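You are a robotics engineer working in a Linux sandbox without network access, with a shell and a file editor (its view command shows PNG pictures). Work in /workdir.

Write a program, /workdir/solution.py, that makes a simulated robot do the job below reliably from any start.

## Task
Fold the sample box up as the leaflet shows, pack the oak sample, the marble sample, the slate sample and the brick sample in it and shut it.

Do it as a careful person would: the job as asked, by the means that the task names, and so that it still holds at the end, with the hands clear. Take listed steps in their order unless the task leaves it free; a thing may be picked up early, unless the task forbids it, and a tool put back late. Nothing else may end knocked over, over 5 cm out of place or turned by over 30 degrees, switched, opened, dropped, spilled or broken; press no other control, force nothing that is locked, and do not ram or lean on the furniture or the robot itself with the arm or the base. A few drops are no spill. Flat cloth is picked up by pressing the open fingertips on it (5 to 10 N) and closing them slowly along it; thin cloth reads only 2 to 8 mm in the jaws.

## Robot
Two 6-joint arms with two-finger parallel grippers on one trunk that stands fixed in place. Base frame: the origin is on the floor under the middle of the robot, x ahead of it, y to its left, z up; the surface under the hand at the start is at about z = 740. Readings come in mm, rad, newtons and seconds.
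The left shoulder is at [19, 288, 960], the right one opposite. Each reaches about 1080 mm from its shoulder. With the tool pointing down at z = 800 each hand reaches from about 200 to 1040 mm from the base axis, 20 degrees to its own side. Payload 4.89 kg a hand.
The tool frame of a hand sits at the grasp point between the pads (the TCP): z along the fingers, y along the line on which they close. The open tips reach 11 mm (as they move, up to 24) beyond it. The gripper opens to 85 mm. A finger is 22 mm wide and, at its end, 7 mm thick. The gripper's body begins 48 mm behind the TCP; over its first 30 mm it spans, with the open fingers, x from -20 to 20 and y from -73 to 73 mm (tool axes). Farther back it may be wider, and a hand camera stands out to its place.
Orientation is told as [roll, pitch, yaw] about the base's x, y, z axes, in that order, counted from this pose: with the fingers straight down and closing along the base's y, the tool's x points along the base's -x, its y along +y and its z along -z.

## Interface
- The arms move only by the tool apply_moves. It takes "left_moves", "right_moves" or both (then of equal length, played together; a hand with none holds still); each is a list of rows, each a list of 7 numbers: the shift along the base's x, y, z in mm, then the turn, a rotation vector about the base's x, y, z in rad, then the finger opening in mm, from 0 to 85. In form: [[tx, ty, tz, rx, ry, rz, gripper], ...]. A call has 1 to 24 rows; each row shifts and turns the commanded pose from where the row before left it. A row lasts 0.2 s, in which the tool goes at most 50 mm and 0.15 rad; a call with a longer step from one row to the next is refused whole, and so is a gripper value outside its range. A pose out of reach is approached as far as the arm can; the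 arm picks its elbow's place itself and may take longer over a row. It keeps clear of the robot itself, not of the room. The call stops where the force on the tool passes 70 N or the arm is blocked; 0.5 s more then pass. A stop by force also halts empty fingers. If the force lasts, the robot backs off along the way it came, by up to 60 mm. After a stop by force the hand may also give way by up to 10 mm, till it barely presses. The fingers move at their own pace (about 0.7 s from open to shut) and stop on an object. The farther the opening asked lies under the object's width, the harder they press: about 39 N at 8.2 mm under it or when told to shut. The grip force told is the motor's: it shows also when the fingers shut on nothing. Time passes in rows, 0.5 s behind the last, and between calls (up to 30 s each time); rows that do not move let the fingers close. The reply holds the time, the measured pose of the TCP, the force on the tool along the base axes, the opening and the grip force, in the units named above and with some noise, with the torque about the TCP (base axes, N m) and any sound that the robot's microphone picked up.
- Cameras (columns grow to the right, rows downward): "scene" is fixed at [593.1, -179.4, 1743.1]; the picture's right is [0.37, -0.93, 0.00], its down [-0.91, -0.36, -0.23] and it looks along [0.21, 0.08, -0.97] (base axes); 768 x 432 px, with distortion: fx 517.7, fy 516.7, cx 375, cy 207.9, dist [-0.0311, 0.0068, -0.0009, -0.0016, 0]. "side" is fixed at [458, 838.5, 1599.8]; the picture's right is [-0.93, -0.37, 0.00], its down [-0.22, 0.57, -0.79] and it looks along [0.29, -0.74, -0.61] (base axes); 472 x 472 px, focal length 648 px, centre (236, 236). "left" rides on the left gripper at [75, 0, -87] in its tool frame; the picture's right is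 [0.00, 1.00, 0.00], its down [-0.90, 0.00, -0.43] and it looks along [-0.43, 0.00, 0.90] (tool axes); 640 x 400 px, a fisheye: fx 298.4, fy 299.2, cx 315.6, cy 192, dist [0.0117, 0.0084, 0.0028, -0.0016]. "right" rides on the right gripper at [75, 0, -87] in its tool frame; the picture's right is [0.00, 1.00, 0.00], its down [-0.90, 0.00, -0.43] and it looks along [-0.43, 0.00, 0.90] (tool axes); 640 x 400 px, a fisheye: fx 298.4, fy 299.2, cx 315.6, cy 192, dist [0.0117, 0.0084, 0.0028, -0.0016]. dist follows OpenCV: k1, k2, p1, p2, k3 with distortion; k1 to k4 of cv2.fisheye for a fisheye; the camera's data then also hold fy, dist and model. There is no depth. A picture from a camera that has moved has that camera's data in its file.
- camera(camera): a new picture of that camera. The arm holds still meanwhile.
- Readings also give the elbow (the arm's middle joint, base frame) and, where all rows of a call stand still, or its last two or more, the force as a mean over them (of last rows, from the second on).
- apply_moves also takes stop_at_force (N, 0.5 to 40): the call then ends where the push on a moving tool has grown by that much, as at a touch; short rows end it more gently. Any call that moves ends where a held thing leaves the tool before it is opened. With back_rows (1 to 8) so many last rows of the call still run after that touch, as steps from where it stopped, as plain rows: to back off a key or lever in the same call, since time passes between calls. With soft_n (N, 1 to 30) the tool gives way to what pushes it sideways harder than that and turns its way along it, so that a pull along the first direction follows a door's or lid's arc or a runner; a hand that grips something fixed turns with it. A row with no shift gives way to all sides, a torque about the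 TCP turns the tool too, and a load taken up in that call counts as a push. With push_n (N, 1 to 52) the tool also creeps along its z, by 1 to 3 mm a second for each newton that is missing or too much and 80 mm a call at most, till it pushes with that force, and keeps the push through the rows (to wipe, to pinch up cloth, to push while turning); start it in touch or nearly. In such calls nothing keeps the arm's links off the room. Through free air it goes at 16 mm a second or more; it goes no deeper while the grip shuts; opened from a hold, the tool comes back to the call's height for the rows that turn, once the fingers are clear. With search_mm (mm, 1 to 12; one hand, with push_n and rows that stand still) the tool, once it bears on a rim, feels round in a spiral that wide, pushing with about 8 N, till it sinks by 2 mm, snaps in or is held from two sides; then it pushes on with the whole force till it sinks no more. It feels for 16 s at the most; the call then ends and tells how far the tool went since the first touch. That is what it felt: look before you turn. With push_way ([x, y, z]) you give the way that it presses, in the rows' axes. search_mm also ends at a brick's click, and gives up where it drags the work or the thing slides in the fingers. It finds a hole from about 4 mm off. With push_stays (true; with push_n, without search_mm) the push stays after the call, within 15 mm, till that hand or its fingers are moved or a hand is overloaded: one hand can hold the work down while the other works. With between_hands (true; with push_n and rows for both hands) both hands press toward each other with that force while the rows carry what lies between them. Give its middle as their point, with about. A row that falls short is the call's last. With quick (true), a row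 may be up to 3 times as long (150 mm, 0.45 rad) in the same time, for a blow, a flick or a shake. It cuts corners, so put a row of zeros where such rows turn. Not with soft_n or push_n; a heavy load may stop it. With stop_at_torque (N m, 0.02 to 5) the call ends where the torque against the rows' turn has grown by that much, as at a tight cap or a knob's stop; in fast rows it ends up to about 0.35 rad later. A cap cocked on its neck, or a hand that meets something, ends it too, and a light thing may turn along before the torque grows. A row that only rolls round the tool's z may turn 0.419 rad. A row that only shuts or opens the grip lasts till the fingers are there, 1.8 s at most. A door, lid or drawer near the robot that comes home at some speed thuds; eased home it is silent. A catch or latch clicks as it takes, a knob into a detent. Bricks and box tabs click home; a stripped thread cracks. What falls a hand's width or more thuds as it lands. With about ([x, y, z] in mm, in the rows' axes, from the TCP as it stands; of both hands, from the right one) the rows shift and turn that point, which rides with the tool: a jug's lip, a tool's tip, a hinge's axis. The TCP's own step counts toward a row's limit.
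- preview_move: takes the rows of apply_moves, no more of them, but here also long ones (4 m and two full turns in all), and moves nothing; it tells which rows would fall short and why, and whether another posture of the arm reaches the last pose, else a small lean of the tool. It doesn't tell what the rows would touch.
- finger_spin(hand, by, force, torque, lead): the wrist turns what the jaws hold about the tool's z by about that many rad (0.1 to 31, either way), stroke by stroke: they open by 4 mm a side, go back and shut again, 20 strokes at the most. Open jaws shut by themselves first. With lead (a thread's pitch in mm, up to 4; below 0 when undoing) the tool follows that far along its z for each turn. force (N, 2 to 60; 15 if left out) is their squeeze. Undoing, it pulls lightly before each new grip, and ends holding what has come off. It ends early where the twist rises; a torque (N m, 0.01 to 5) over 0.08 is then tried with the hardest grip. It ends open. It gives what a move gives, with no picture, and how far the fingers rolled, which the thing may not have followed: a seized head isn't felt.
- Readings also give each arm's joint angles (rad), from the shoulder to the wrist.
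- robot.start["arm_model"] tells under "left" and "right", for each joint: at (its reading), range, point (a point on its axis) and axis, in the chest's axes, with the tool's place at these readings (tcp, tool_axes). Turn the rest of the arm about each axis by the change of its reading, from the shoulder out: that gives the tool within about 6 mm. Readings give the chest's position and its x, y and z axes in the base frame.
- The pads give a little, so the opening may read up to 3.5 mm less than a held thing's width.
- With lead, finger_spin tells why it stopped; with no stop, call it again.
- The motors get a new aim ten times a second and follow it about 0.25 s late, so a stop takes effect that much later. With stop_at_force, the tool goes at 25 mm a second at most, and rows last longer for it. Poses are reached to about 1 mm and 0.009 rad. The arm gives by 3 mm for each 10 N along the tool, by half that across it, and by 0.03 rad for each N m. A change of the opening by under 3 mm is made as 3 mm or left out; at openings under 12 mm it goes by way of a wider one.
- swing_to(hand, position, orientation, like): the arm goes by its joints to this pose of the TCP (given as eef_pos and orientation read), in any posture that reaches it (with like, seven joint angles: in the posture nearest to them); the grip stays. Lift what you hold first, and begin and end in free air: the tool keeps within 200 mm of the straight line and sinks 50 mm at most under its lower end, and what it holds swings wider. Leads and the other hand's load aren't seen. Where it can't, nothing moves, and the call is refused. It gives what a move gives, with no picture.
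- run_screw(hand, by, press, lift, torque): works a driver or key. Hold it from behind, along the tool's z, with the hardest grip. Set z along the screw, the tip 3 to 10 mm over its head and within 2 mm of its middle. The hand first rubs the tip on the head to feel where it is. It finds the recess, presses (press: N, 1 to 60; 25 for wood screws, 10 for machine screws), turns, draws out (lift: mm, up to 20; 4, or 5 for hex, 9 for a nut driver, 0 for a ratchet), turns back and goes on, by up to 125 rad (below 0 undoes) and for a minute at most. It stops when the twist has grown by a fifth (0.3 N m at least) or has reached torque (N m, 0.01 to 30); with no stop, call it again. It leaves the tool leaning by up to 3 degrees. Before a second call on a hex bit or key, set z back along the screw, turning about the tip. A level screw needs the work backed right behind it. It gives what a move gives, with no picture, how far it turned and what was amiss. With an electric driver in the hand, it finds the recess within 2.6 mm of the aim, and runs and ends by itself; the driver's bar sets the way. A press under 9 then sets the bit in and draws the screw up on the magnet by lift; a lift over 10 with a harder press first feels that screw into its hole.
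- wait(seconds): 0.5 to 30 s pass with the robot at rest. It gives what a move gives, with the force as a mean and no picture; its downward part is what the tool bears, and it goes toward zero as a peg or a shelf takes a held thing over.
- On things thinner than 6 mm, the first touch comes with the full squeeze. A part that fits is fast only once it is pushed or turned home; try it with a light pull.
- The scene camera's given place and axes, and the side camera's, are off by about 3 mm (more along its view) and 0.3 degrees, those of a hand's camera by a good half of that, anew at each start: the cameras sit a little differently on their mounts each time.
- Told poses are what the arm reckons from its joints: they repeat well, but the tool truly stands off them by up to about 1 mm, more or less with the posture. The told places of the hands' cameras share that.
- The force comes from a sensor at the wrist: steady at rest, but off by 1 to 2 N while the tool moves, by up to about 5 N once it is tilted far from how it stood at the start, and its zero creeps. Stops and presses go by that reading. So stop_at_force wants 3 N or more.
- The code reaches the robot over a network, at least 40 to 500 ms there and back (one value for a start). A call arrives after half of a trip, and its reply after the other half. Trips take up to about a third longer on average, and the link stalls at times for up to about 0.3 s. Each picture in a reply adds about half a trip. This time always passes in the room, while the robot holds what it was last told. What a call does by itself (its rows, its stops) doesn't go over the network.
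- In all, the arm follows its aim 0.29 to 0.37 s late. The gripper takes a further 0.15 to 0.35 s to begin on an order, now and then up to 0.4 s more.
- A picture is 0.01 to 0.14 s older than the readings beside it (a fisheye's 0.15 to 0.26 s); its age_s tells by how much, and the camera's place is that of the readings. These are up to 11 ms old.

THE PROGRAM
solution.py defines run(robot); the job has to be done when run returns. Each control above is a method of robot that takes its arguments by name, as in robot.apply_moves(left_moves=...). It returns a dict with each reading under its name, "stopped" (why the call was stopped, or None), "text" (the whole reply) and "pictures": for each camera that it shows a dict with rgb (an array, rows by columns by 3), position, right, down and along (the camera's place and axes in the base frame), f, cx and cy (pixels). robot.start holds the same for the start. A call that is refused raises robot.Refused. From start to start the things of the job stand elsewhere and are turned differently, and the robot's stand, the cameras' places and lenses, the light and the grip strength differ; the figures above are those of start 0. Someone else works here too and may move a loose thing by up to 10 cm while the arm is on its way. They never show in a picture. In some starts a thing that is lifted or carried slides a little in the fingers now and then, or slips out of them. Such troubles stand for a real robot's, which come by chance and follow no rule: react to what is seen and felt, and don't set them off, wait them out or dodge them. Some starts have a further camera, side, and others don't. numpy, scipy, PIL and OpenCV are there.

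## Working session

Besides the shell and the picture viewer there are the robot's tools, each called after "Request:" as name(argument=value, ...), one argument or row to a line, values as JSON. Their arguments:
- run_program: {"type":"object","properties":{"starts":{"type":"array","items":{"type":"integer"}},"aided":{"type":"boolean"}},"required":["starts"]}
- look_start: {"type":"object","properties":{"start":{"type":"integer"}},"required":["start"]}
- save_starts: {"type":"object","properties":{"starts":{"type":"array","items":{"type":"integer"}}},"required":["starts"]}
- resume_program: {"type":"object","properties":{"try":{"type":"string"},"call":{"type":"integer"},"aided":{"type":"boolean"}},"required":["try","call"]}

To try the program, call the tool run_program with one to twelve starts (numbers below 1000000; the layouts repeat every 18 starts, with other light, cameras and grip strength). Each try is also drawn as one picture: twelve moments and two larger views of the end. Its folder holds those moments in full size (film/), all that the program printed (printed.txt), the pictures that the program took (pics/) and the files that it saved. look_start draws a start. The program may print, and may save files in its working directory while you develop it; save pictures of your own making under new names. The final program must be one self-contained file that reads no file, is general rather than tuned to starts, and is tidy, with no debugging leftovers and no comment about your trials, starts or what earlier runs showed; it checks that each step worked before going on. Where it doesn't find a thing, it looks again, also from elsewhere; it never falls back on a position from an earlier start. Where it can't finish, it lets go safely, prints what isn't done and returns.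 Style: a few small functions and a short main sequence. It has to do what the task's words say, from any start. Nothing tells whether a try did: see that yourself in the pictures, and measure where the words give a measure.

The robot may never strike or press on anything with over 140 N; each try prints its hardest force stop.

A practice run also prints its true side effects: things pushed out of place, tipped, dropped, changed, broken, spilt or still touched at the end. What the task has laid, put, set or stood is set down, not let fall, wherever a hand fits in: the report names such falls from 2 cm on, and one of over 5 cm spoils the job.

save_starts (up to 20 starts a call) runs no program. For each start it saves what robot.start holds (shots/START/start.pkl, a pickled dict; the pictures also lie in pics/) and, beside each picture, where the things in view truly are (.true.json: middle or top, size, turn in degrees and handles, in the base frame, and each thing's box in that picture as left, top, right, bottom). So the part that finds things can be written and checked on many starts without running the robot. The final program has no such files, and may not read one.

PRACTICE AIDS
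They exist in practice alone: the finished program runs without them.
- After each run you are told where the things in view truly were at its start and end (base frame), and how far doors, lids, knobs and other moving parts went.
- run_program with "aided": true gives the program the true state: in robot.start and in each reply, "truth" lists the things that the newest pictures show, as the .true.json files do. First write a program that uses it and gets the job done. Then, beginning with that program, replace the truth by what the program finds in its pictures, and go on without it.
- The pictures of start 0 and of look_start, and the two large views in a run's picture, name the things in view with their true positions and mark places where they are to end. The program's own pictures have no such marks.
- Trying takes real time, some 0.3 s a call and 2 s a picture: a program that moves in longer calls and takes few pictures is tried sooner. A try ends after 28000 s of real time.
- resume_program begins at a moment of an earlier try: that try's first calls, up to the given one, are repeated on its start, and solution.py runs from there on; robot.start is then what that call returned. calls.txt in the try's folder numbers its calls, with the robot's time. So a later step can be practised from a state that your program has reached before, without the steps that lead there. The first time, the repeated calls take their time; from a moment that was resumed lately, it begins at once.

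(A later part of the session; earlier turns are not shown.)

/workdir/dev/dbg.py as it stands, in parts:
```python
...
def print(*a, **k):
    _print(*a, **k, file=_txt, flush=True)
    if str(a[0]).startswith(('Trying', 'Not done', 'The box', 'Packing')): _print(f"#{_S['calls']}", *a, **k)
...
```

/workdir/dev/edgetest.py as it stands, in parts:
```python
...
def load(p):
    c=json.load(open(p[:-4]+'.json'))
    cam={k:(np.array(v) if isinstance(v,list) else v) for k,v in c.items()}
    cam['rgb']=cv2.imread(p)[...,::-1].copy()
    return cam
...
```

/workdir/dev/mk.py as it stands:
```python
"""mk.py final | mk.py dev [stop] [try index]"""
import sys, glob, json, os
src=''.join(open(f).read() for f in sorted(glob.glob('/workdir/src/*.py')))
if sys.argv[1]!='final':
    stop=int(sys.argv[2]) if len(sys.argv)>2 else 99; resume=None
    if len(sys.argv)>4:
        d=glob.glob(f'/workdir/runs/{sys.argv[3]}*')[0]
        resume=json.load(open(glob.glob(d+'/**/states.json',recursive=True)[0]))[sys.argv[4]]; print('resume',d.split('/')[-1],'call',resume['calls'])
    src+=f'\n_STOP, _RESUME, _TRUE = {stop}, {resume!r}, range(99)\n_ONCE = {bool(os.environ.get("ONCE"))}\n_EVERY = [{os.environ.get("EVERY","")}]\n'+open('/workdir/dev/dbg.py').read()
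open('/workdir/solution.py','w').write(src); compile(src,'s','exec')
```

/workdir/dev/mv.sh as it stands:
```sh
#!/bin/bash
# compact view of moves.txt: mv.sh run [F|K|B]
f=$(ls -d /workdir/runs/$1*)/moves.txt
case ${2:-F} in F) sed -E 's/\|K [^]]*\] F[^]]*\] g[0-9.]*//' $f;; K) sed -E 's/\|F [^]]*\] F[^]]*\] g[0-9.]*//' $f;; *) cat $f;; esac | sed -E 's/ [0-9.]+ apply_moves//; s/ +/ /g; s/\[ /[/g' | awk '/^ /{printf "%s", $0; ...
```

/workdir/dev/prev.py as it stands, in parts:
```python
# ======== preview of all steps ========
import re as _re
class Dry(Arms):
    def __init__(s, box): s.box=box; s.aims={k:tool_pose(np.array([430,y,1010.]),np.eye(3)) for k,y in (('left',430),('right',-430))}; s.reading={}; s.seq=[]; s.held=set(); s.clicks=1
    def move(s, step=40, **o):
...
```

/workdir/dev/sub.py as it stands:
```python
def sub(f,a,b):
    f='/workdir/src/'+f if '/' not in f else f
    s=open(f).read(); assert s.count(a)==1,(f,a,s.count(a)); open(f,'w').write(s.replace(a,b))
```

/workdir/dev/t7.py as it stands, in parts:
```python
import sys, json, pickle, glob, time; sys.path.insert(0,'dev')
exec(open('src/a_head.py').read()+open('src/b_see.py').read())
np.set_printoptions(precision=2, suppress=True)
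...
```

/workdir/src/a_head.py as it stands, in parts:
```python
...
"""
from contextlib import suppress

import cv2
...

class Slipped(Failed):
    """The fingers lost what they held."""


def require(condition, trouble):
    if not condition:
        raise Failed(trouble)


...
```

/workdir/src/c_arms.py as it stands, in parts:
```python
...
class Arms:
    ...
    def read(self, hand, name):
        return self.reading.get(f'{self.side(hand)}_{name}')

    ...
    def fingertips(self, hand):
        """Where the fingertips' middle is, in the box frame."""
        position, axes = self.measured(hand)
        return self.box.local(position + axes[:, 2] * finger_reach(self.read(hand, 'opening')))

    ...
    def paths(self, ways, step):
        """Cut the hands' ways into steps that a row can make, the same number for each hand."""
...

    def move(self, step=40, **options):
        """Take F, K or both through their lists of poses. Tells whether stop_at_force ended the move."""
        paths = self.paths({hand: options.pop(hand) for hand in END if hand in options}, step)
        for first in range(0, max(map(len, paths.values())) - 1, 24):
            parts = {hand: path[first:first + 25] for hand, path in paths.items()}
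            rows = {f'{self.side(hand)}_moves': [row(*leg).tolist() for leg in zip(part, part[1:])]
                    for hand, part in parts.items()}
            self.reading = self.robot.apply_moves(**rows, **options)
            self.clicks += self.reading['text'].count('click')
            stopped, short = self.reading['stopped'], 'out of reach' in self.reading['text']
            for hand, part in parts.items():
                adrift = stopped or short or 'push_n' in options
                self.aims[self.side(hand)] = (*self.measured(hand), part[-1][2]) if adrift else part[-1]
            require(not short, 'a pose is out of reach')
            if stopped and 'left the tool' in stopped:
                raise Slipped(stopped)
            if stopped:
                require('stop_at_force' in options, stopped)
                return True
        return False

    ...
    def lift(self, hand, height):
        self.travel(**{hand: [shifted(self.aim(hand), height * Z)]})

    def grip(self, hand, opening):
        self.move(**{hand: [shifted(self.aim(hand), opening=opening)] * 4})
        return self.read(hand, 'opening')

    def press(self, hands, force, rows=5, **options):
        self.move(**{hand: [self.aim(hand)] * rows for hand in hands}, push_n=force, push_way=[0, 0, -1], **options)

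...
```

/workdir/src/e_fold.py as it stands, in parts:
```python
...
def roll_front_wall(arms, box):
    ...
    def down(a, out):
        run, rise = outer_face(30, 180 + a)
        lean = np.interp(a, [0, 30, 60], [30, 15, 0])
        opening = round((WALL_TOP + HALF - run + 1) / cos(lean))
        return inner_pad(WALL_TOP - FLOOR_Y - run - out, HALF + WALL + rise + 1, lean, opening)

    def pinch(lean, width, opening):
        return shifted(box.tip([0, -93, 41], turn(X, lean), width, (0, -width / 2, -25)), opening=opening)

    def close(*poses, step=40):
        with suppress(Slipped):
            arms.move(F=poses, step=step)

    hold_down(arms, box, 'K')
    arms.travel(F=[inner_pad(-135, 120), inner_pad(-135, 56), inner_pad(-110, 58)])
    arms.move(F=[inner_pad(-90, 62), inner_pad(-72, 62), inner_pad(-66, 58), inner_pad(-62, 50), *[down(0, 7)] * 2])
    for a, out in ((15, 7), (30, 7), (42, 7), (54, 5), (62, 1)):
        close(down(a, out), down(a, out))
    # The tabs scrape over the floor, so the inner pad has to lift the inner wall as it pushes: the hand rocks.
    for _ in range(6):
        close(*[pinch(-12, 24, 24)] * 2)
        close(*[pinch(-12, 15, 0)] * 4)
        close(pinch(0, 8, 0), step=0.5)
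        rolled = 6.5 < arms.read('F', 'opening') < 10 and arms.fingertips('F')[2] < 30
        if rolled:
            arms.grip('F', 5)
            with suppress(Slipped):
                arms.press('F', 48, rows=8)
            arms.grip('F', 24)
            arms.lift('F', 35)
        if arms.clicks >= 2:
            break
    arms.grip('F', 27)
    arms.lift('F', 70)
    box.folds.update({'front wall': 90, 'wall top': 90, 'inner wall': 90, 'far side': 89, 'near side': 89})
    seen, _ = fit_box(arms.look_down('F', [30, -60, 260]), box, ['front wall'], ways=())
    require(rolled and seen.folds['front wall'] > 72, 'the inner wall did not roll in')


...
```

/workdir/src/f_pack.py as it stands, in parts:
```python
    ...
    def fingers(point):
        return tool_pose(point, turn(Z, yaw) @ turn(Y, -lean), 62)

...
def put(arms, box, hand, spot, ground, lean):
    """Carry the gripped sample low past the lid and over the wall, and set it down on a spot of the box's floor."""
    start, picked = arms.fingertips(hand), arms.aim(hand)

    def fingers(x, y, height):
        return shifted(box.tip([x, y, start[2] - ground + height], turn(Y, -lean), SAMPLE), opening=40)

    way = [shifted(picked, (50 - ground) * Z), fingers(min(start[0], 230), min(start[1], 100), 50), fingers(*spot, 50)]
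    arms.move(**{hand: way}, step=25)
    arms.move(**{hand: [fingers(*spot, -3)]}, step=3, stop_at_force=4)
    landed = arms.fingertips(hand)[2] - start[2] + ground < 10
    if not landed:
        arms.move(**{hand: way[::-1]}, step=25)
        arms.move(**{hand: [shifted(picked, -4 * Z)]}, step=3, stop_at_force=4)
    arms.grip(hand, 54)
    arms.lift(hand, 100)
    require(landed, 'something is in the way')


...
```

Request:
resume_program(
  try="049_start28",
  call=107,
  aided=true,
)

```text
start 28: the program ran to its end; ended at 271 s after 43 calls; force stops 0; side effects: sample box is still touched; picture: runs/052_start28/film.png
truly, at the start (base frame, mm): sample box middle [779.0, -64.0, 741.0], turned -1.0 degrees; oak sample middle [958.0, 133.0, 753.0], turned -87.0 degrees; sample box inside top [779.0, -62.0, 743.0], turned -1.0 degrees; marble sample middle [958.0, 54.0, 753.0], turned -94.0 degrees; slate sample middle [958.0, -25.0, 753.0], turned -92.0 degrees; brick sample middle [958.0, -104.0, 753.0], turned -85.0 degrees; sample box left front ear middle [672.0, -175.0, 741.0], turned to 0.0 degrees (shut 90.0, open 0.0); sample box inner wall middle [777.0, -220.0, 741.0], turned to 0.0 degrees (shut 90.0, open 0.0); sample box wall top middle [777.0, -198.0, 741.0], turned to 0.0 degrees (shut 90.0, open 0.0); sample box front wall middle [778.0, -175.0, 741.0], turned to -0.0 degrees (shut 90.0, open 0.0); sample box left side middle [673.0, -63.0, 741.0], turned to 0.0 degrees (shut 90.0, open 0.0); sample box right front ear middle [884.0, -177.0, 741.0], turned to 0.0 degrees (shut 90.0, open 0.0); sample box left lid wing middle [685.0, 157.0, 741.0], turned to 0.0 degrees (shut 90.0, open 0.0); sample box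 left back ear middle [674.0, 48.0, 741.0], turned to 0.0 degrees (shut 90.0, open 0.0); sample box right side middle [885.0, -65.0, 741.0], turned to 0.0 degrees (shut 90.0, open 0.0); sample box back wall middle [780.0, 47.0, 741.0], turned to -0.0 degrees (shut 90.0, open 0.0)
truly, at the end (base frame, mm): sample box middle [644.0, -77.0, 741.0], turned 1.0 degrees; oak sample middle [958.0, 133.0, 753.0], turned -87.0 degrees; sample box inside top [644.0, -75.0, 743.0], turned 1.0 degrees; marble sample middle [958.0, 54.0, 753.0], turned -94.0 degrees; slate sample middle [958.0, -25.0, 753.0], turned -92.0 degrees; brick sample middle [958.0, -104.0, 753.0], turned -85.0 degrees; sample box back wall middle [642.0, 35.0, 741.0], turned to 0.0 degrees (shut 90.0, open 0.0); sample box right side middle [731.0, -75.0, 761.0], turned to 89.6 degrees (shut 90.0, open 0.0); sample box right back ear middle [733.0, 35.0, 761.0], turned to -11.0 degrees (shut 90.0, open 0.0); sample box left side middle [558.0, -78.0, 761.0], turned to 89.5 degrees (shut 90.0, open 0.0); sample box left back ear middle [547.0, 30.0, 761.0], turned to -23.2 degrees (shut 90.0, open 0.0); sample box inner wall middle [646.0, -161.0, 761.0], turned to 86.8 degrees (shut 90.0, open 0.0); sample box wall top middle [646.0, -165.0, 780.0], turned to 92.2 degrees (shut 90.0, open 0.0); sample box front wall middle [646.0, -168.0, 761.0], turned to 89.2 degrees (shut 90.0, open 0.0); sample box right front ear middle [708.0, -164.0, 761.0], turned to 89.5 degrees (shut 90.0, open 0.0); sample box left front ear middle [584.0, -166.0, 761.0], turned to 89.5 degrees (shut 90.0, open 0.0)
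truly, parts that move: sample box left front ear turns from 90 (shut) to 0 (open) degrees: 0 at the start, -46.7 to 152.6 on the way, 89.5 at the end; sample box inner wall turns from 90 (shut) to 0 (open) degrees: 0 at the start, 0 to 112.4 on the way, 86.8 at the end; sample box wall top turns from 90 (shut) to 0 (open) degrees: 0 at the start, 0 to 97.5 on the way, 92.2 at the end; sample box front wall turns from 90 (shut) to 0 (open) degrees: -0 at the start, -0 to 91.9 on the way, 89.2 at the end; sample box left side turns from 90 (shut) to 0 (open) degrees: 0 at the start, 0 to 150.9 on the way, 89.5 at the end; sample box right front ear turns from 90 (shut) to 0 (open) degrees: 0 at the start, -25.8 to 153.1 on the way, 89.5 at the end; sample box left lid wing turns from 90 (shut) to 0 (open) degrees: 0 at the start, 0 to 0 on the way, -0 at the end; sample box left back ear turns from 90 (shut) to 0 (open) degrees: 0 at the start, -46.6 to 0 on the way, -23.2 at the end
#150 The box is folded, packed and shut.
```

```bash
cd /workdir; dev/mv.sh 052 | tail -n +8; grep -n "left the tool" -B3 -A3 runs/049_start23/moves.txt runs/049_start25/moves.txt | cut -c1-250
```

```text
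118 |F [1.2 -82.7 19.4] F[0.5 1.8 3.7] g28.5  fw87 in51 Lfe89 Rfe89 top89
120 |F [1.3 -81.4 17.9] F[1.3 -0.6 3.5] g25.2  fw90 in50 Lfe91 Rfe92 top94
122 |F [1.2 -85.7 16.2] F[0.4 -0. 4.5] g25.9  fw90 in57 Lfe91 Rfe91 top98
124 |F [1. -91.3 17.5] F[-1.9 -4.9 6.6] g13.3  fw91 in111 Lfe90 Rfe90 top69
126 |F [1.1 -89. 17.3] F[1.2 -2.5 4.1] g9.2  fw90 in112 Lfe90 Rfe90 top68
128 |F [1.1 -89.1 17.3] F[3. -0.7 -1.9] g9.2  fw90 in112 Lfe90 Rfe90 top68
130 |F [2.5 -89.1 1.9] F[-7.2 -5.3 45.3] g9.2 ['heard: click, click'] fw90 in99 Lfe90 Rfe90 top82
132 |F [2.1 -89.2 2.5] F[0.1 -0.9 2.2] g23.7  fw89 in98 Lfe90 Rfe90 top81
134 |F [1. -89.1 16.4] F[0.8 -0.4 -0.1] g24.1  fw89 in98 Lfe90 Rfe90 top81
136 |F [1.2 -89. 16.4] F[0.8 0.2 -0.3] g26.6  fw89 in98 Lfe90 Rfe90 top81
138 |F [0.5 -89.3 86.2] F[0.9 -0.4 -0.7] g26.6  fw89 in98 Lfe90 Rfe90 top81
140 |F [88.4 -60.2 139.9] F[0.9 -0.4 -0.3] g0.0  fw89 in98 Lfe90 Rfe90 top81
[8] lock the front wall
144 |F [-0.5 -87.8 48. ] F[1.2 0.6 0.1] g0.0 
145 |F [-0.6 -88. 42.3] F[-3.9 -0.2 11.9] g0.0 
146 |F [0. -86.8 40.8] F[-9.8 0.1 40.2] g0.0 
147 |F [-0.2 -87.6 73.9] F[1. 0.1 -0.5] g0.0 
148 |F [88.5 -40.2 139.3] F[1. -0.8 -0.7] g0.0 
runs/049_start23/moves.txt-283-328 781.5 apply_moves |F [  0.  -85.1  75.2] F[-1.3  0.4  1.9] g35.9 |K [ -0.5 103.9  24.8] F[0.6 1.9 0.7] g0.0 
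runs/049_start23/moves.txt-284-329 783.8 apply_moves |F [ -0.1 -61.6  69.1] F[ 0.4 -3.2  0.9] g36.3 |K [ -0.4 104.4  24.7] F[0.4 4.3 0.6] g0.0 
runs/049_start23/moves.txt-285-330 786.5 apply_moves |F [ -0.  -63.2  52.7] F[-1.1 -6.   2.6] g37.2 |K [ -0.4 105.   24.7] F[0.9 5.7 0.6] g0.0 
runs/049_start23/moves.txt:286:331 787.9 apply_moves |F [ -0.3 -78.7  53.8] F[-0.5 -0.1  0.4] g35.9 |K [ -0.4 103.9  24.7] F[0.5 1.6 0.6] g0.0 ['stopped in row 4 (right hand): the held thing left the tool; the commanded pose is now the measured one']
runs/049_start23/moves.txt-287-332 789.4 apply_moves |F [ -0.3 -91.6 127.9] F[-0.3 -0.3  0.4] g35.9 |K [ -0.4 103.9  24.8] F[0.2 1.7 0.7] g0.0 
runs/049_start23/moves.txt-288-333 791.2 apply_moves |F [ -0.3 -91.7 127.4] F[-0.1 -0.5  0.5] g35.9 |K [ -0.5 101.5 126.1] F[0.8 1.  0.1] g0.0 
runs/049_start23/moves.txt-289-334 793.5 apply_moves |F [  0.2 -60.9 125.6] F[-0.3  0.   0.9] g35.9 |K [ -1.2 103.7  24.8] F[0.8 1.5 0. ] g0.0 
--
runs/049_start25/moves.txt-262-305 669.3 apply_moves |F [-94.  217.8 117.2] F[-4.3  0.1 -0.2] g26.0 |K [ 94.9 200.4 119.5] F[ 2.9 -0.9  0.7] g0.0 
runs/049_start25/moves.txt-263-306 672.5 apply_moves |F [-82.5  81.  162.2] F[-2.2  0.6 -1.1] g26.0 |K [ 94.4  59.5 162.6] F[1.7 0.4 0.4] g0.0 
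runs/049_start25/moves.txt-264-307 675.6 apply_moves |F [-80.3 -15.7  68.9] F[-5.1 -1.4  3.9] g27.2 |K [ 90.8 -36.2  67.6] F[1.  0.1 1.3] g0.0 
runs/049_start25/moves.txt:265:308 676.9 apply_moves |F [-106.5  -15.5   67.5] F[ 1.2 -0.5 -0.7] g26.0 |K [117.8 -37.2  68. ] F[-2.8 -0.2  1. ] g0.0 ['stopped in row 4 (right hand): the held thing left the tool; the commanded pose is now the measured
runs/049_start25/moves.txt-266-309 678.3 apply_moves |F [-128.1  -23.4  128.8] F[ 0.5  0.4 -0.9] g26.0 |K [117.7 -37.3  67.9] F[-2.6 -0.5  0.6] g0.0 
runs/049_start25/moves.txt-267-310 679.8 apply_moves |F [-127.9  -23.3  128.5] F[ 0.9 -0.2 -0.9] g26.0 |K [130.3  -0.6 134.8] F[-2.9 -0.2  0.4] g0.0 
runs/049_start25/moves.txt-268-311 681.2 apply_moves |F [-127.9  -23.5  208.3] F[ 0.4 -0.5 -1. ] g26.0 |K [130.2  -0.6 134.5] F[-2.6 -0.2  0.6] g0.0 
```

```bash
cd /workdir; python3 - <<'E'
import sys; sys.path.insert(0,'dev')
from sub import sub
sub('a_head.py', '''class Slipped(Failed):
    """The fingers lost what they held."""


''','')
sub('a_head.py', 'from contextlib import suppress\n', 'import re\nfrom contextlib import suppress\n')
sub('c_arms.py', '''    def move(self, step=40, **options):
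''','''    def move(self, step=40, carrying=False, **options):
''')
sub('c_arms.py', '''                raise Slipped(stopped)
''','''                # Empty fingers that card has pried apart report this too, as they spring back.
                require(not carrying, stopped)
                rest = first + int(re.findall(r'row (\\d+)', stopped + ' row 1')[0])
                return self.move(step, **{hand: path[rest:] for hand, path in paths.items()}, **options)
''')
sub('e_fold.py', '''    def close(*poses, step=40):
        with suppress(Slipped):
            arms.move(F=poses, step=step)

''','')
sub('e_fold.py', '''        close(down(a, out), down(a, out))
''','''        arms.move(F=[down(a, out)] * 2)
''')
s=open('src/e_fold.py').read()
a=s.index("    for _ in range(6):\n        close(*[pinch"); b=s.index("    box.folds.update({'front wall': 90")
s=s[:a]+'''    for _ in range(6):
        arms.move(F=[pinch(-12, 24, 24)] * 2)
        arms.move(F=[pinch(-12, 15, 0)] * 4)
        arms.move(F=[pinch(0, 8, 0)], step=0.5)
        if 6.5 < arms.read('F', 'opening') < 10 and arms.fingertips('F')[2] < 30:
            arms.grip('F', 5)
            arms.press('F', 48, rows=8)
        arms.grip('F', 24)
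        if arms.clicks >= 2:
            break
        arms.lift('F', 35 if arms.fingertips('F')[2] < 10 else 0)
    arms.lift('F', 100)
'''+s[b:]
s=s.replace("require(rolled and seen.folds['front wall'] > 72,","require(seen.folds['front wall'] > 72,")
open('src/e_fold.py','w').write(s)
sub('f_pack.py', '''    arms.move(**{hand: way}, step=25)
    arms.move(**{hand: [fingers(*spot, -3)]}, step=3, stop_at_force=4)
''','''    arms.move(**{hand: way}, step=25, carrying=True)
    arms.move(**{hand: [fingers(*spot, -3)]}, step=3, carrying=True, stop_at_force=4)
''')
sub('f_pack.py', '''way[::-1]}, step=25)''','''way[::-1]}, step=25, carrying=True)''')
E
grep -n "Slipped" src/*.py dev/dbg.py; sed -n '/^def roll_front/,/^def lock/p' src/e_fold.py
```

```text
def roll_front_wall(arms, box):
    """Roll the inner wall down over the ears between the jaws, till it lies against the front wall."""
    def inner_pad(y, z, lean=30, opening=60):
        return box.tip([0, y, z], turn(X, lean), opening, (0, opening / 2, 0))

    def down(a, out):
        run, rise = outer_face(30, 180 + a)
        lean = np.interp(a, [0, 30, 60], [30, 15, 0])
        opening = round((WALL_TOP + HALF - run + 1) / cos(lean))
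        return inner_pad(WALL_TOP - FLOOR_Y - run - out, HALF + WALL + rise + 1, lean, opening)

    def pinch(lean, width, opening):
        return shifted(box.tip([0, -93, 41], turn(X, lean), width, (0, -width / 2, -25)), opening=opening)

    hold_down(arms, box, 'K')
    arms.travel(F=[inner_pad(-135, 120), inner_pad(-135, 56), inner_pad(-110, 58)])
    arms.move(F=[inner_pad(-90, 62), inner_pad(-72, 62), inner_pad(-66, 58), inner_pad(-62, 50), *[down(0, 7)] * 2])
    for a, out in ((15, 7), (30, 7), (42, 7), (54, 5), (62, 1)):
        arms.move(F=[down(a, out)] * 2)
    # The tabs scrape over the floor, so the inner pad has to lift the inner wall as it pushes: the hand rocks.
    for _ in range(6):
        arms.move(F=[pinch(-12, 24, 24)] * 2)
        arms.move(F=[pinch(-12, 15, 0)] * 4)
        arms.move(F=[pinch(0, 8, 0)], step=0.5)
        if 6.5 < arms.read('F', 'opening') < 10 and arms.fingertips('F')[2] < 30:
            arms.grip('F', 5)
            arms.press('F', 48, rows=8)
        arms.grip('F', 24)
        if arms.clicks >= 2:
            break
        arms.lift('F', 35 if arms.fingertips('F')[2] < 10 else 0)
    arms.lift('F', 100)
    box.folds.update({'front wall': 90, 'wall top': 90, 'inner wall': 90, 'far side': 89, 'near side': 89})
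    seen, _ = fit_box(arms.look_down('F', [30, -60, 260]), box, ['front wall'], ways=())
    require(seen.folds['front wall'] > 72, 'the inner wall did not roll in')


def lock_front_wall(arms, box):
```

```bash
cd /workdir; python3 - <<'E'
import sys; sys.path.insert(0,'dev')
from sub import sub
sub('e_fold.py', '''        arms.grip('F', 24)
        if arms.clicks >= 2:
            break
        arms.lift('F', 35 if arms.fingertips('F')[2] < 10 else 0)
    arms.lift('F', 100)
''','''            arms.grip('F', 24)
            arms.lift('F', 35)
        if arms.clicks >= 2:
            break
    arms.grip('F', 27)
    arms.lift('F', 70)
''')
E
python3 dev/mk.py dev
```

```text
(no output)
```

Request:
run_program(
  starts=[54,57,51,52,53,55],
)

```text
start 54: the program ran to its end; ended at 777 s after 315 calls; force stops 0; side effects: none; picture: runs/053_start54/film.png
truly, at the start (base frame, mm): sample box middle [753.0, -121.0, 741.0], turned -12.0 degrees; oak sample middle [950.0, -18.0, 753.0], turned -87.0 degrees; sample box inside top [753.0, -119.0, 743.0], turned -12.0 degrees; marble sample middle [949.0, -97.0, 753.0], turned -94.0 degrees; slate sample middle [949.0, -176.0, 753.0], turned -92.0 degrees; brick sample middle [948.0, -255.0, 753.0], turned -85.0 degrees; sample box inner wall middle [720.0, -274.0, 741.0], turned to 0.0 degrees (shut 90.0, open 0.0); sample box wall top middle [725.0, -252.0, 741.0], turned to 0.0 degrees (shut 90.0, open 0.0); sample box left lid wing middle [705.0, 114.0, 741.0], turned to 0.0 degrees (shut 90.0, open 0.0); sample box front wall middle [729.0, -230.0, 741.0], turned to -0.0 degrees (shut 90.0, open 0.0); sample box left back ear middle [673.0, 9.0, 741.0], turned to 0.0 degrees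 (shut 90.0, open 0.0); sample box left front ear middle [626.0, -209.0, 741.0], turned to 0.0 degrees (shut 90.0, open 0.0); sample box right front ear middle [833.0, -253.0, 741.0], turned to 0.0 degrees (shut 90.0, open 0.0); sample box lid middle [799.0, 91.0, 741.0], turned to 0.0 degrees (shut 90.0, open 0.0); sample box back wall middle [776.0, -12.0, 741.0], turned to -0.0 degrees (shut 90.0, open 0.0); sample box lid flap middle [820.0, 191.0, 741.0], turned to 0.0 degrees (shut 90.0, open 0.0)
truly, at the end (base frame, mm): sample box middle [727.0, -76.0, 741.0], turned 1.0 degrees; oak sample middle [759.0, -105.0, 751.0], turned -89.0 degrees; sample box inside top [727.0, -74.0, 743.0], turned 1.0 degrees; marble sample middle [756.0, -39.0, 751.0], turned -89.0 degrees; slate sample middle [697.0, -106.0, 751.0], turned -89.0 degrees; brick sample middle [696.0, -40.0, 751.0], turned -89.0 degrees; sample box left front ear middle [667.0, -165.0, 761.0], turned to 89.5 degrees (shut 90.0, open 0.0)
truly, parts that move: sample box inner wall turns from 90 (shut) to 0 (open) degrees: 0 at the start, 0 to 119 on the way, 87.3 at the end; sample box wall top turns from 90 (shut) to 0 (open) degrees: 0 at the start, 0 to 97.6 on the way, 91.7 at the end; sample box left lid wing turns from 90 (shut) to 0 (open) degrees: 0 at the start, -0.3 to 114.4 on the way, 87.1 at the end; sample box front wall turns from 90 (shut) to 0 (open) degrees: -0 at the start, -0 to 92.1 on the way, 89.2 at the end; sample box left back ear turns from 90 (shut) to 0 (open) degrees: 0 at the start, -46.2 to 155.5 on the way, 89.5 at the end; sample box left front ear turns from 90 (shut) to 0 (open) degrees: 0 at the start, -46.2 to 152 on the way, 89.5 at the end; sample box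 right front ear turns from 90 (shut) to 0 (open) degrees: 0 at the start, -27.9 to 152.4 on the way, 89.5 at the end; sample box lid turns from 90 (shut) to 0 (open) degrees: 0 at the start, -2.6 to 90.6 on the way, 90.6 at the end
#315 The box is folded, packed and shut.

start 57: the program ran to its end; ended at 729 s after 318 calls; force stops 0; side effects: none; picture: runs/053_start57/film.png
truly, at the start (base frame, mm): sample box middle [732.0, 85.0, 741.0], turned 16.0 degrees; oak sample middle [954.0, 172.0, 753.0], turned -88.0 degrees; sample box inside top [731.0, 87.0, 743.0], turned 16.0 degrees; marble sample middle [953.0, 93.0, 753.0], turned -95.0 degrees; slate sample middle [951.0, 14.0, 753.0], turned -93.0 degrees; brick sample middle [949.0, -65.0, 753.0], turned -86.0 degrees; sample box left front ear middle [661.0, -52.0, 741.0], turned to 0.0 degrees (shut 90.0, open 0.0); sample box left lid wing middle [578.0, 270.0, 741.0], turned to 0.0 degrees (shut 90.0, open 0.0); sample box left back ear middle [600.0, 163.0, 741.0], turned to 0.0 degrees (shut 90.0, open 0.0); sample box lid middle [672.0, 294.0, 741.0], turned to -0.0 degrees (shut 90.0, open 0.0); sample box back wall middle [701.0, 192.0, 741.0], turned to -0.0 degrees (shut 90.0, open 0.0); sample box left side middle [630.0, 56.0, 741.0], turned to 0.0 degrees (shut 90.0, open 0.0); sample box lid flap middle [644.0, 392.0, 741.0], turned to 0.0 degrees (shut 90.0, open 0.0); sample box inner wall middle [774.0, -66.0, 741.0], turned to 0.0 degrees (shut 90.0, open 0.0); sample box wall top middle [768.0, -44.0, 741.0], turned to 0.0 degrees (shut 90.0, open 0.0); sample box front wall middle [762.0, -22.0, 741.0], turned to -0.0 degrees (shut 90.0, open 0.0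)
truly, at the end (base frame, mm): sample box middle [728.0, -82.0, 741.0], turned 2.0 degrees; oak sample middle [761.0, -113.0, 751.0], turned -88.0 degrees; sample box inside top [728.0, -80.0, 743.0], turned 2.0 degrees; marble sample middle [759.0, -47.0, 751.0], turned -90.0 degrees; slate sample middle [700.0, -114.0, 751.0], turned -89.0 degrees; brick sample middle [696.0, -47.0, 751.0], turned -88.0 degrees; sample box left front ear middle [668.0, -172.0, 761.0], turned to 89.5 degrees (shut 90.0, open 0.0)
truly, parts that move: sample box left front ear turns from 90 (shut) to 0 (open) degrees: 0 at the start, -39.8 to 151.4 on the way, 89.5 at the end; sample box left lid wing turns from 90 (shut) to 0 (open) degrees: 0 at the start, 0 to 113.6 on the way, 86.9 at the end; sample box left back ear turns from 90 (shut) to 0 (open) degrees: 0 at the start, -39.8 to 155.3 on the way, 89.4 at the end; sample box lid turns from 90 (shut) to 0 (open) degrees: -0 at the start, -3.3 to 90.4 on the way, 90.4 at the end; sample box back wall turns from 90 (shut) to 0 (open) degrees: -0 at the start, -0 to 90.7 on the way, 89.3 at the end; sample box left side turns from 90 (shut) to 0 (open) degrees: 0 at the start, 0 to 149.1 on the way, 88.9 at the end; sample box lid flap turns from 90 (shut) to 0 (open) degrees: 0 at the start, 0 to 111.8 on the way, 89.4 at the end; sample box inner wall turns from 90 (shut) to 0 (open) degrees: 0 at the start, 0 to 110 on the way, 88.6 at the end
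#318 The box is folded, packed and shut.

start 51: the program ran to its end; ended at 696 s after 315 calls; force stops 0; side effects: none; picture: runs/053_start51/film.png
truly, at the start (base frame, mm): sample box middle [729.0, -145.0, 741.0], turned -12.0 degrees; oak sample middle [954.0, 41.0, 753.0], turned -88.0 degrees; sample box inside top [729.0, -144.0, 743.0], turned -12.0 degrees; marble sample middle [953.0, -38.0, 753.0], turned -95.0 degrees; slate sample middle [952.0, -117.0, 753.0], turned -93.0 degrees; brick sample middle [951.0, -196.0, 753.0], turned -86.0 degrees; sample box left front ear middle [602.0, -232.0, 741.0], turned to 0.0 degrees (shut 90.0, open 0.0); sample box inner wall middle [696.0, -298.0, 741.0], turned to 0.0 degrees (shut 90.0, open 0.0); sample box wall top middle [701.0, -276.0, 741.0], turned to 0.0 degrees (shut 90.0, open 0.0); sample box front wall middle [705.0, -254.0, 741.0], turned to -0.0 degrees (shut 90.0, open 0.0); sample box left side middle [625.0, -123.0, 741.0], turned to 0.0 degrees (shut 90.0, open 0.0); sample box left lid wing middle [681.0, 90.0, 741.0], turned to 0.0 degrees (shut 90.0, open 0.0); sample box lid flap middle [797.0, 166.0, 741.0], turned to 0.0 degrees (shut 90.0, open 0.0); sample box lid middle [775.0, 67.0, 741.0], turned to 0.0 degrees (shut 90.0, open 0.0); sample box right front ear middle [809.0, -278.0, 741.0], turned to 0.0 degrees (shut 90.0, open 0.0); sample box left back ear middle [649.0, -15.0, 741.0], turned to 0.0 degrees (shut 90.0, open 0.0)
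truly, at the end (base frame, mm): sample box middle [728.0, -75.0, 741.0], turned 2.0 degrees; oak sample middle [762.0, -104.0, 751.0], turned -88.0 degrees; sample box inside top [728.0, -73.0, 743.0], turned 2.0 degrees; marble sample middle [757.0, -37.0, 751.0], turned -88.0 degrees; slate sample middle [699.0, -105.0, 751.0], turned -88.0 degrees; brick sample middle [697.0, -39.0, 751.0], turned -88.0 degrees; sample box left front ear middle [669.0, -166.0, 761.0], turned to 89.5 degrees (shut 90.0, open 0.0)
truly, parts that move: sample box left front ear turns from 90 (shut) to 0 (open) degrees: 0 at the start, -50.9 to 152.6 on the way, 89.5 at the end; sample box inner wall turns from 90 (shut) to 0 (open) degrees: 0 at the start, 0 to 118.5 on the way, 88.4 at the end; sample box wall top turns from 90 (shut) to 0 (open) degrees: 0 at the start, 0 to 97.6 on the way, 90.6 at the end; sample box front wall turns from 90 (shut) to 0 (open) degrees: -0 at the start, -0 to 91.6 on the way, 89.2 at the end; sample box left side turns from 90 (shut) to 0 (open) degrees: 0 at the start, 0 to 152 on the way, 89.6 at the end; sample box left lid wing turns from 90 (shut) to 0 (open) degrees: 0 at the start, -0.3 to 113.4 on the way, 87.1 at the end; sample box lid flap turns from 90 (shut) to 0 (open) degrees: 0 at the start, 0 to 111.5 on the way, 89.2 at the end; sample box lid turns from 90 (shut) to 0 (open) degrees: 0 at the start, -2.9 to 90.7 on the way, 90.7 at the end
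#315 The box is folded, packed and shut.

start 52: the program ran to its end; ended at 698 s after 316 calls; force stops 0; side effects: none; picture: runs/053_start52/film.png
truly, at the start (base frame, mm): sample box middle [764.0, -158.0, 741.0], turned -5.0 degrees; oak sample middle [958.0, -17.0, 753.0], turned -87.0 degrees; sample box inside top [764.0, -156.0, 743.0], turned -5.0 degrees; marble sample middle [958.0, -96.0, 753.0], turned -94.0 degrees; slate sample middle [958.0, -175.0, 753.0], turned -92.0 degrees; brick sample middle [958.0, -254.0, 753.0], turned -85.0 degrees; sample box left lid wing middle [686.0, 70.0, 741.0], turned to 0.0 degrees (shut 90.0, open 0.0); sample box left front ear middle [649.0, -261.0, 741.0], turned to 0.0 degrees (shut 90.0, open 0.0); sample box inner wall middle [750.0, -314.0, 741.0], turned to 0.0 degrees (shut 90.0, open 0.0); sample box wall top middle [752.0, -291.0, 741.0], turned to 0.0 degrees (shut 90.0, open 0.0); sample box left back ear middle [667.0, -39.0, 741.0], turned to 0.0 degrees (shut 90.0, open 0.0); sample box front wall middle [754.0, -269.0, 741.0], turned to -0.0 degrees (shut 90.0, open 0.0); sample box lid middle [782.0, 59.0, 741.0], turned to 0.0 degrees (shut 90.0, open 0.0); sample box lid flap middle [791.0, 160.0, 741.0], turned to 0.0 degrees (shut 90.0, open 0.0); sample box left side middle [658.0, -149.0, 741.0], turned to 0.0 degrees (shut 90.0, open 0.0); sample box right front ear middle [860.0, -279.0, 741.0], turned to 0.0 degrees (shut 90.0, open 0.0)
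truly, at the end (base frame, mm): sample box middle [727.0, -76.0, 741.0], turned 0.0 degrees; oak sample middle [759.0, -107.0, 751.0], turned -90.0 degrees; sample box inside top [727.0, -74.0, 743.0], turned 0.0 degrees; marble sample middle [758.0, -41.0, 751.0], turned -90.0 degrees; slate sample middle [696.0, -107.0, 751.0], turned -90.0 degrees; brick sample middle [698.0, -41.0, 751.0], turned -90.0 degrees; sample box left front ear middle [665.0, -165.0, 761.0], turned to 89.5 degrees (shut 90.0, open 0.0)
truly, parts that move: sample box left lid wing turns from 90 (shut) to 0 (open) degrees: 0 at the start, -0.4 to 113.7 on the way, 87.1 at the end; sample box left front ear turns from 90 (shut) to 0 (open) degrees: 0 at the start, -47.1 to 152.8 on the way, 89.5 at the end; sample box inner wall turns from 90 (shut) to 0 (open) degrees: 0 at the start, 0 to 109.4 on the way, 86.9 at the end; sample box wall top turns from 90 (shut) to 0 (open) degrees: 0 at the start, 0 to 97.7 on the way, 92 at the end; sample box left back ear turns from 90 (shut) to 0 (open) degrees: 0 at the start, -47.1 to 155.8 on the way, 89.6 at the end; sample box front wall turns from 90 (shut) to 0 (open) degrees: -0 at the start, -0 to 91.5 on the way, 89.2 at the end; sample box lid turns from 90 (shut) to 0 (open) degrees: 0 at the start, -2.5 to 90 on the way, 90 at the end; sample box lid flap turns from 90 (shut) to 0 (open) degrees: 0 at the start, 0 to 111.4 on the way, 90.1 at the end
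#316 The box is folded, packed and shut.

start 53: the program ran to its end; ended at 730 s after 315 calls; force stops 0; side effects: none; picture: runs/053_start53/film.png
truly, at the start (base frame, mm): sample box middle [738.0, -109.0, 741.0], turned 11.0 degrees; oak sample middle [958.0, -16.0, 753.0], turned -87.0 degrees; sample box inside top [737.0, -107.0, 743.0], turned 11.0 degrees; marble sample middle [958.0, -95.0, 753.0], turned -94.0 degrees; slate sample middle [958.0, -174.0, 753.0], turned -92.0 degrees; brick sample middle [958.0, -253.0, 753.0], turned -85.0 degrees; sample box lid flap middle [674.0, 204.0, 741.0], turned to 0.0 degrees (shut 90.0, open 0.0); sample box lid middle [694.0, 104.0, 741.0], turned to 0.0 degrees (shut 90.0, open 0.0); sample box left lid wing middle [599.0, 88.0, 741.0], turned to 0.0 degrees (shut 90.0, open 0.0); sample box right lid wing middle [789.0, 126.0, 741.0], turned to 0.0 degrees (shut 90.0, open 0.0); sample box back wall middle [716.0, 1.0, 741.0], turned to -0.0 degrees (shut 90.0, open 0.0); sample box left back ear middle [612.0, -21.0, 741.0], turned to 0.0 degrees (shut 90.0, open 0.0); sample box right back ear middle [819.0, 21.0, 741.0], turned to 0.0 degrees (shut 90.0, open 0.0); sample box left front ear middle [656.0, -240.0, 741.0], turned to 0.0 degrees (shut 90.0, open 0.0); sample box inner wall middle [769.0, -262.0, 741.0], turned to 0.0 degrees (shut 90.0, open 0.0); sample box wall top middle [764.0, -240.0, 741.0], turned to 0.0 degrees (shut 90.0, open 0.0)
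truly, at the end (base frame, mm): sample box middle [727.0, -78.0, 741.0], turned 1.0 degrees; oak sample middle [759.0, -106.0, 751.0], turned -89.0 degrees; sample box inside top [727.0, -76.0, 743.0], turned 1.0 degrees; marble sample middle [758.0, -40.0, 751.0], turned -90.0 degrees; slate sample middle [699.0, -108.0, 751.0], turned -90.0 degrees; brick sample middle [698.0, -42.0, 751.0], turned -89.0 degrees; sample box left front ear middle [666.0, -167.0, 761.0], turned to 89.5 degrees (shut 90.0, open 0.0)
truly, parts that move: sample box lid flap turns from 90 (shut) to 0 (open) degrees: 0 at the start, 0 to 112.7 on the way, 90.1 at the end; sample box lid turns from 90 (shut) to 0 (open) degrees: 0 at the start, -2.8 to 90 on the way, 90 at the end; sample box left lid wing turns from 90 (shut) to 0 (open) degrees: 0 at the start, -0.4 to 113.9 on the way, 87 at the end; sample box right lid wing turns from 90 (shut) to 0 (open) degrees: 0 at the start, 0 to 114.9 on the way, 87 at the end; sample box back wall turns from 90 (shut) to 0 (open) degrees: -0 at the start, -0 to 90.6 on the way, 90 at the end; sample box left back ear turns from 90 (shut) to 0 (open) degrees: 0 at the start, -45.3 to 154.8 on the way, 89.5 at the end; sample box right back ear turns from 90 (shut) to 0 (open) degrees: 0 at the start, -27.9 to 150.2 on the way, 89.6 at the end; sample box left front ear turns from 90 (shut) to 0 (open) degrees: 0 at the start, -45.3 to 152.8 on the way, 89.5 at the end
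#315 The box is folded, packed and shut.

start 55: the program ran to its end; ended at 729 s after 333 calls; force stops 0; side effects: none; picture: runs/053_start55/film.png
truly, at the start (base frame, mm): sample box middle [745.0, 73.0, 741.0], turned 24.0 degrees; oak sample middle [954.0, 191.0, 753.0], turned -87.0 degrees; sample box inside top [744.0, 74.0, 743.0], turned 24.0 degrees; marble sample middle [954.0, 112.0, 753.0], turned -94.0 degrees; slate sample middle [955.0, 33.0, 753.0], turned -92.0 degrees; brick sample middle [955.0, -46.0, 753.0], turned -85.0 degrees; sample box left front ear middle [694.0, -73.0, 741.0], turned to 0.0 degrees (shut 90.0, open 0.0); sample box left lid wing middle [568.0, 235.0, 741.0], turned to 0.0 degrees (shut 90.0, open 0.0); sample box inner wall middle [808.0, -71.0, 741.0], turned to 0.0 degrees (shut 90.0, open 0.0); sample box wall top middle [799.0, -50.0, 741.0], turned to 0.0 degrees (shut 90.0, open 0.0); sample box front wall middle [790.0, -29.0, 741.0], turned to -0.0 degrees (shut 90.0, open 0.0); sample box left side middle [648.0, 30.0, 741.0], turned to 0.0 degrees (shut 90.0, open 0.0); sample box lid middle [657.0, 271.0, 741.0], turned to -0.0 degrees (shut 90.0, open 0.0); sample box left back ear middle [604.0, 131.0, 741.0], turned to 0.0 degrees (shut 90.0, open 0.0); sample box lid flap middle [616.0, 364.0, 741.0], turned to 0.0 degrees (shut 90.0, open 0.0); sample box back wall middle [700.0, 174.0, 741.0], turned to -0.0 degrees (shut 90.0, open 0.0)
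truly, at the end (base frame, mm): sample box middle [727.0, -85.0, 741.0], turned 0.0 degrees; oak sample middle [758.0, -117.0, 751.0], turned -91.0 degrees; sample box inside top [727.0, -83.0, 743.0], turned 0.0 degrees; marble sample middle [758.0, -51.0, 751.0], turned -92.0 degrees; slate sample middle [695.0, -115.0, 751.0], turned -91.0 degrees; brick sample middle [700.0, -50.0, 751.0], turned -91.0 degrees; sample box left front ear middle [665.0, -173.0, 761.0], turned to 89.5 degrees (shut 90.0, open 0.0)
truly, parts that move: sample box left front ear turns from 90 (shut) to 0 (open) degrees: 0 at the start, -48.9 to 150.5 on the way, 89.5 at the end; sample box left lid wing turns from 90 (shut) to 0 (open) degrees: 0 at the start, -0.1 to 114.5 on the way, 87.1 at the end; sample box inner wall turns from 90 (shut) to 0 (open) degrees: 0 at the start, 0 to 115.5 on the way, 88.3 at the end; sample box wall top turns from 90 (shut) to 0 (open) degrees: 0 at the start, 0 to 97.9 on the way, 90.7 at the end; sample box front wall turns from 90 (shut) to 0 (open) degrees: -0 at the start, -0 to 91.7 on the way, 89.2 at the end; sample box left side turns from 90 (shut) to 0 (open) degrees: 0 at the start, 0 to 151.5 on the way, 89.7 at the end; sample box lid turns from 90 (shut) to 0 (open) degrees: -0 at the start, -2.8 to 89.8 on the way, 89.8 at the end; sample box left back ear turns from 90 (shut) to 0 (open) degrees: 0 at the start, -48.9 to 156.4 on the way, 89.6 at the end
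#96 Trying to fold the far front ear: the far front ear did not go along
#333 The box is folded, packed and shut.
```

```bash
cd /workdir; ls runs | tail -7; for r in runs/053_*; do echo "== $r: $(grep push $r/log.txt | grep -v '^\[' | awk '{printf "%s ", $2}')"; grep '!!' $r/log.txt | cut -c1-150; done; dev/mv.sh 053_start55 | sed -n '/^\[4\]/,/^\[5\]/p'
```

```text
052_start28
053_start51
053_start52
053_start53
053_start54
053_start55
053_start57
== runs/053_start51: 7.8 13.4 12.6 0.9 0.8 6.7 8.2 1.2 0.8 1.0 2.7 4.9 3.5 0.4 0.8 
   !! 112 ['heard: click, click']
== runs/053_start52: 7.4 12.1 12.7 1.9 1.2 7.0 8.5 1.2 0.8 2.0 1.6 4.5 5.9 1.5 1.5 
   !! 112 ['heard: click, click']
   !! 290 ['stopped in row 3 (right hand): the held thing left the tool; the commanded pose is now the measured one']
== runs/053_start53: 7.3 13.9 13.1 1.0 0.6 9.0 9.7 0.4 0.4 1.4 1.5 4.5 6.9 0.6 1.2 
   !! 112 ['heard: click, click']
== runs/053_start54: 7.5 12.9 12.7 0.3 1.0 9.7 10.3 0.8 1.4 1.3 3.2 3.1 6.4 1.1 0.7 
   !! 112 ['heard: click, click']
== runs/053_start55: 7.5 12.9 13.0 0.4 0.2 0.7 4.8 8.6 0.4 1.3 2.1 4.6 2.2 8.0 0.6 2.3 
   !! 128 ['heard: click, click']
   !! 306 ['stopped in row 3 (right hand): the held thing left the tool; the commanded pose is now the measured one']
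   !! 317 ['stopped in row 4 (right hand): the held thing left the tool; the commanded pose is now the measured one']
== runs/053_start57: 8.5 12.7 13.5 1.4 0.5 3.5 10.5 0.9 1.4 0.9 2.8 2.4 8.3 0.5 1.5 
   !! 113 ['heard: click, click']
   !! 291 ['stopped in row 4 (right hand): the held thing left the tool; the commanded pose is now the measured one']
   !! 302 ['stopped in row 4 (right hand): the held thing left the tool; the commanded pose is now the measured one']
[4] fold the far front ear
91 |F [123.8 -101.6 13.2] F[0.1 0.3 0.2] g0.0 
92 |F [57.5 -61.4 13.3] F[-0.4 -0.5 0. ] g0.0 
93 210.7 wait |F [57.7 -61.6 13.5] F[-0.4 -0.4 0.1] g0.0 
94 |F [63.5 -119.3 13.7] F[-0.4 -0.2 0.1] g0.0 
95 215.1 wait |F [63.4 -119.3 13.7] F[-0.6 -0.1 0.1] g0.0 
96 |F [63.6 -119. 69.4] F[0.3 -0.1 -0.4] g0.0 
97 |F [64.3 -128.2 125.8] F[0.5 0.4 -0.3] g0.0 
98 |F [124.2 -101.3 14.1] F[0.2 0.5 0.2] g0.0 
99 |F [57.5 -61.4 13.7] F[-0.3 -0.4 -0.1] g0.0 
100 227.8 wait |F [57.5 -61.6 13.9] F[-0.3 -0. 0.1] g0.0 
101 |F [64.3 -118.6 13.6] F[0.1 0.4 -0.7] g0.0 
102 232.2 wait |F [64.2 -118.7 13.4] F[-0.1 0.4 -0.4] g0.0 
103 |F [63.9 -118.6 69.8] F[0. -0.1 -0.7] g0.0 
[5] raise the front wall
```

View /workdir/runs/053_start55/film.png

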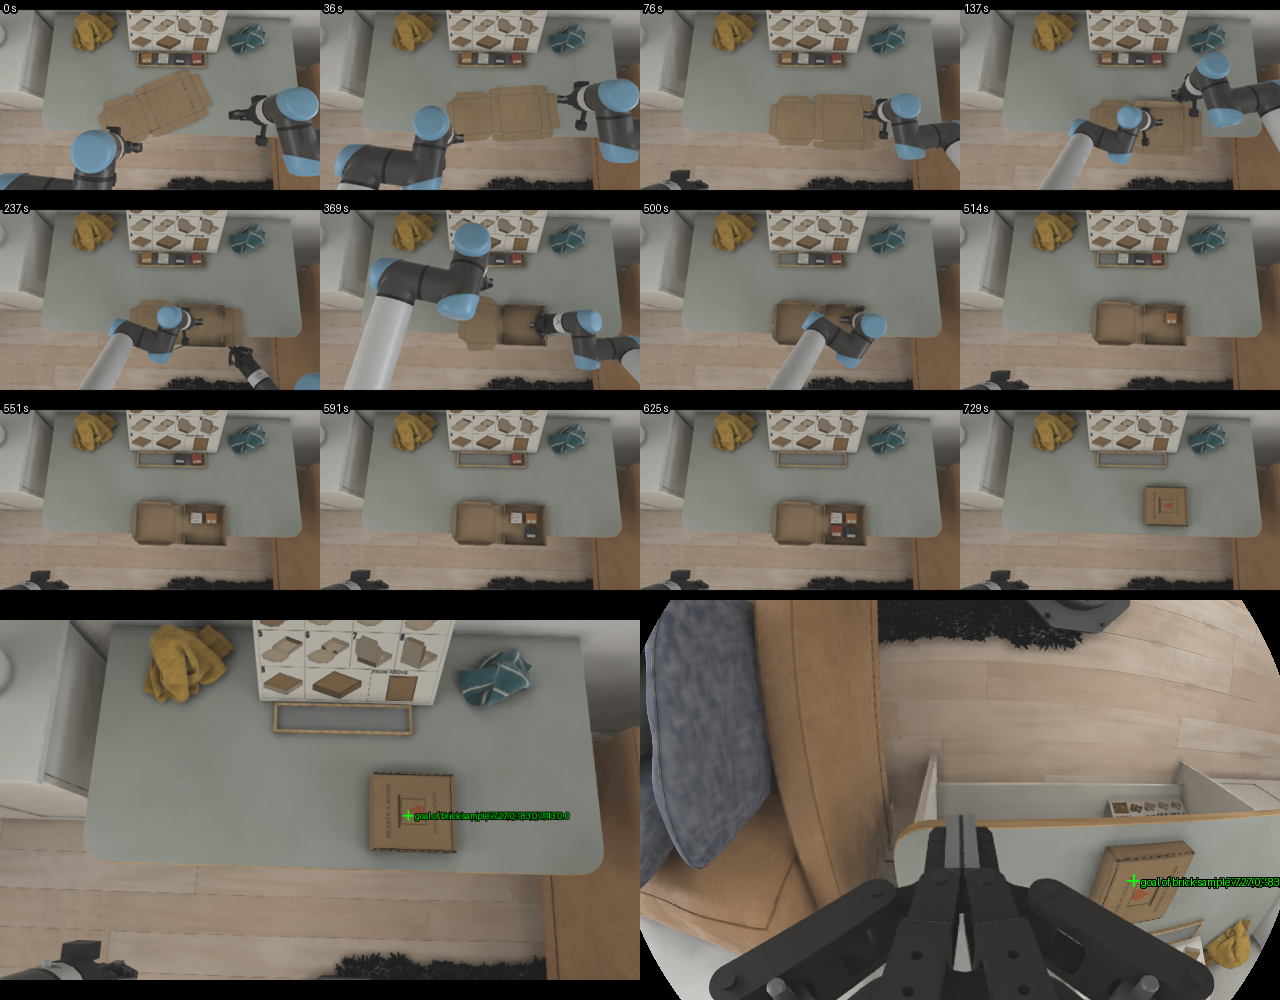

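```bash
cd /workdir; ls *.png dev/*.png 2>/dev/null | head -30; ls runs/053_start55/pics | head -60 | tr '\n' ' '
```

```text
000_left.json 000_left.png 000_right.json 000_right.png 000_scene.json 000_scene.png 000_side.json 000_side.png 002_scene.json 002_scene.png 004_scene.json 004_scene.png 012_scene.json 012_scene.png 024_scene.json 024_scene.png 034_scene.json 034_scene.png 035_scene.json 035_scene.png 037_left.json 037_left.png 043_right.json 043_right.png 051_right.json 051_right.png 055_scene.json 055_scene.png 065_scene.json 065_scene.png 067_right.json 067_right.png 086_right.json 086_right.png 095_right.json 095_right.png 105_right.json 105_right.png 164_right.json 164_right.png 170_right.json 170_right.png 198_left.json 198_left.png 209_left.json 209_left.png 220_left.json 220_left.png 231_left.json 231_left.png 240_left.json 240_left.png 243_scene.json 243_scene.png 245_scene.json 245_scene.png 247_left.json 247_left.png 249_left.json 249_left.png 
```

```bash
cd /workdir; python3 - <<'E'
import json, cv2, numpy as np, sys
src=open('src/a_head.py').read()+open('src/b_see.py').read(); exec(src)
cam=json.load(open('runs/053_start55/pics/249_left.json')); print(cam.keys())
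im=cv2.imread('runs/053_start55/pics/002_scene.png')
a=cv2.resize(im[0:130,280:580],None,fx=4,fy=4,interpolation=cv2.INTER_CUBIC)
b=cv2.imread('runs/053_start55/pics/247_left.png')
b=cv2.resize(cv2.rotate(b,cv2.ROTATE_180),(1200,750),interpolation=cv2.INTER_CUBIC)
cv2.imwrite('/tmp/leaf.png',np.vstack([a,b[:400]]))
E
```

```text
dict_keys(['position', 'right', 'down', 'along', 'f', 'cx', 'cy', 'fy', 'dist', 'model', 'age_s'])
```

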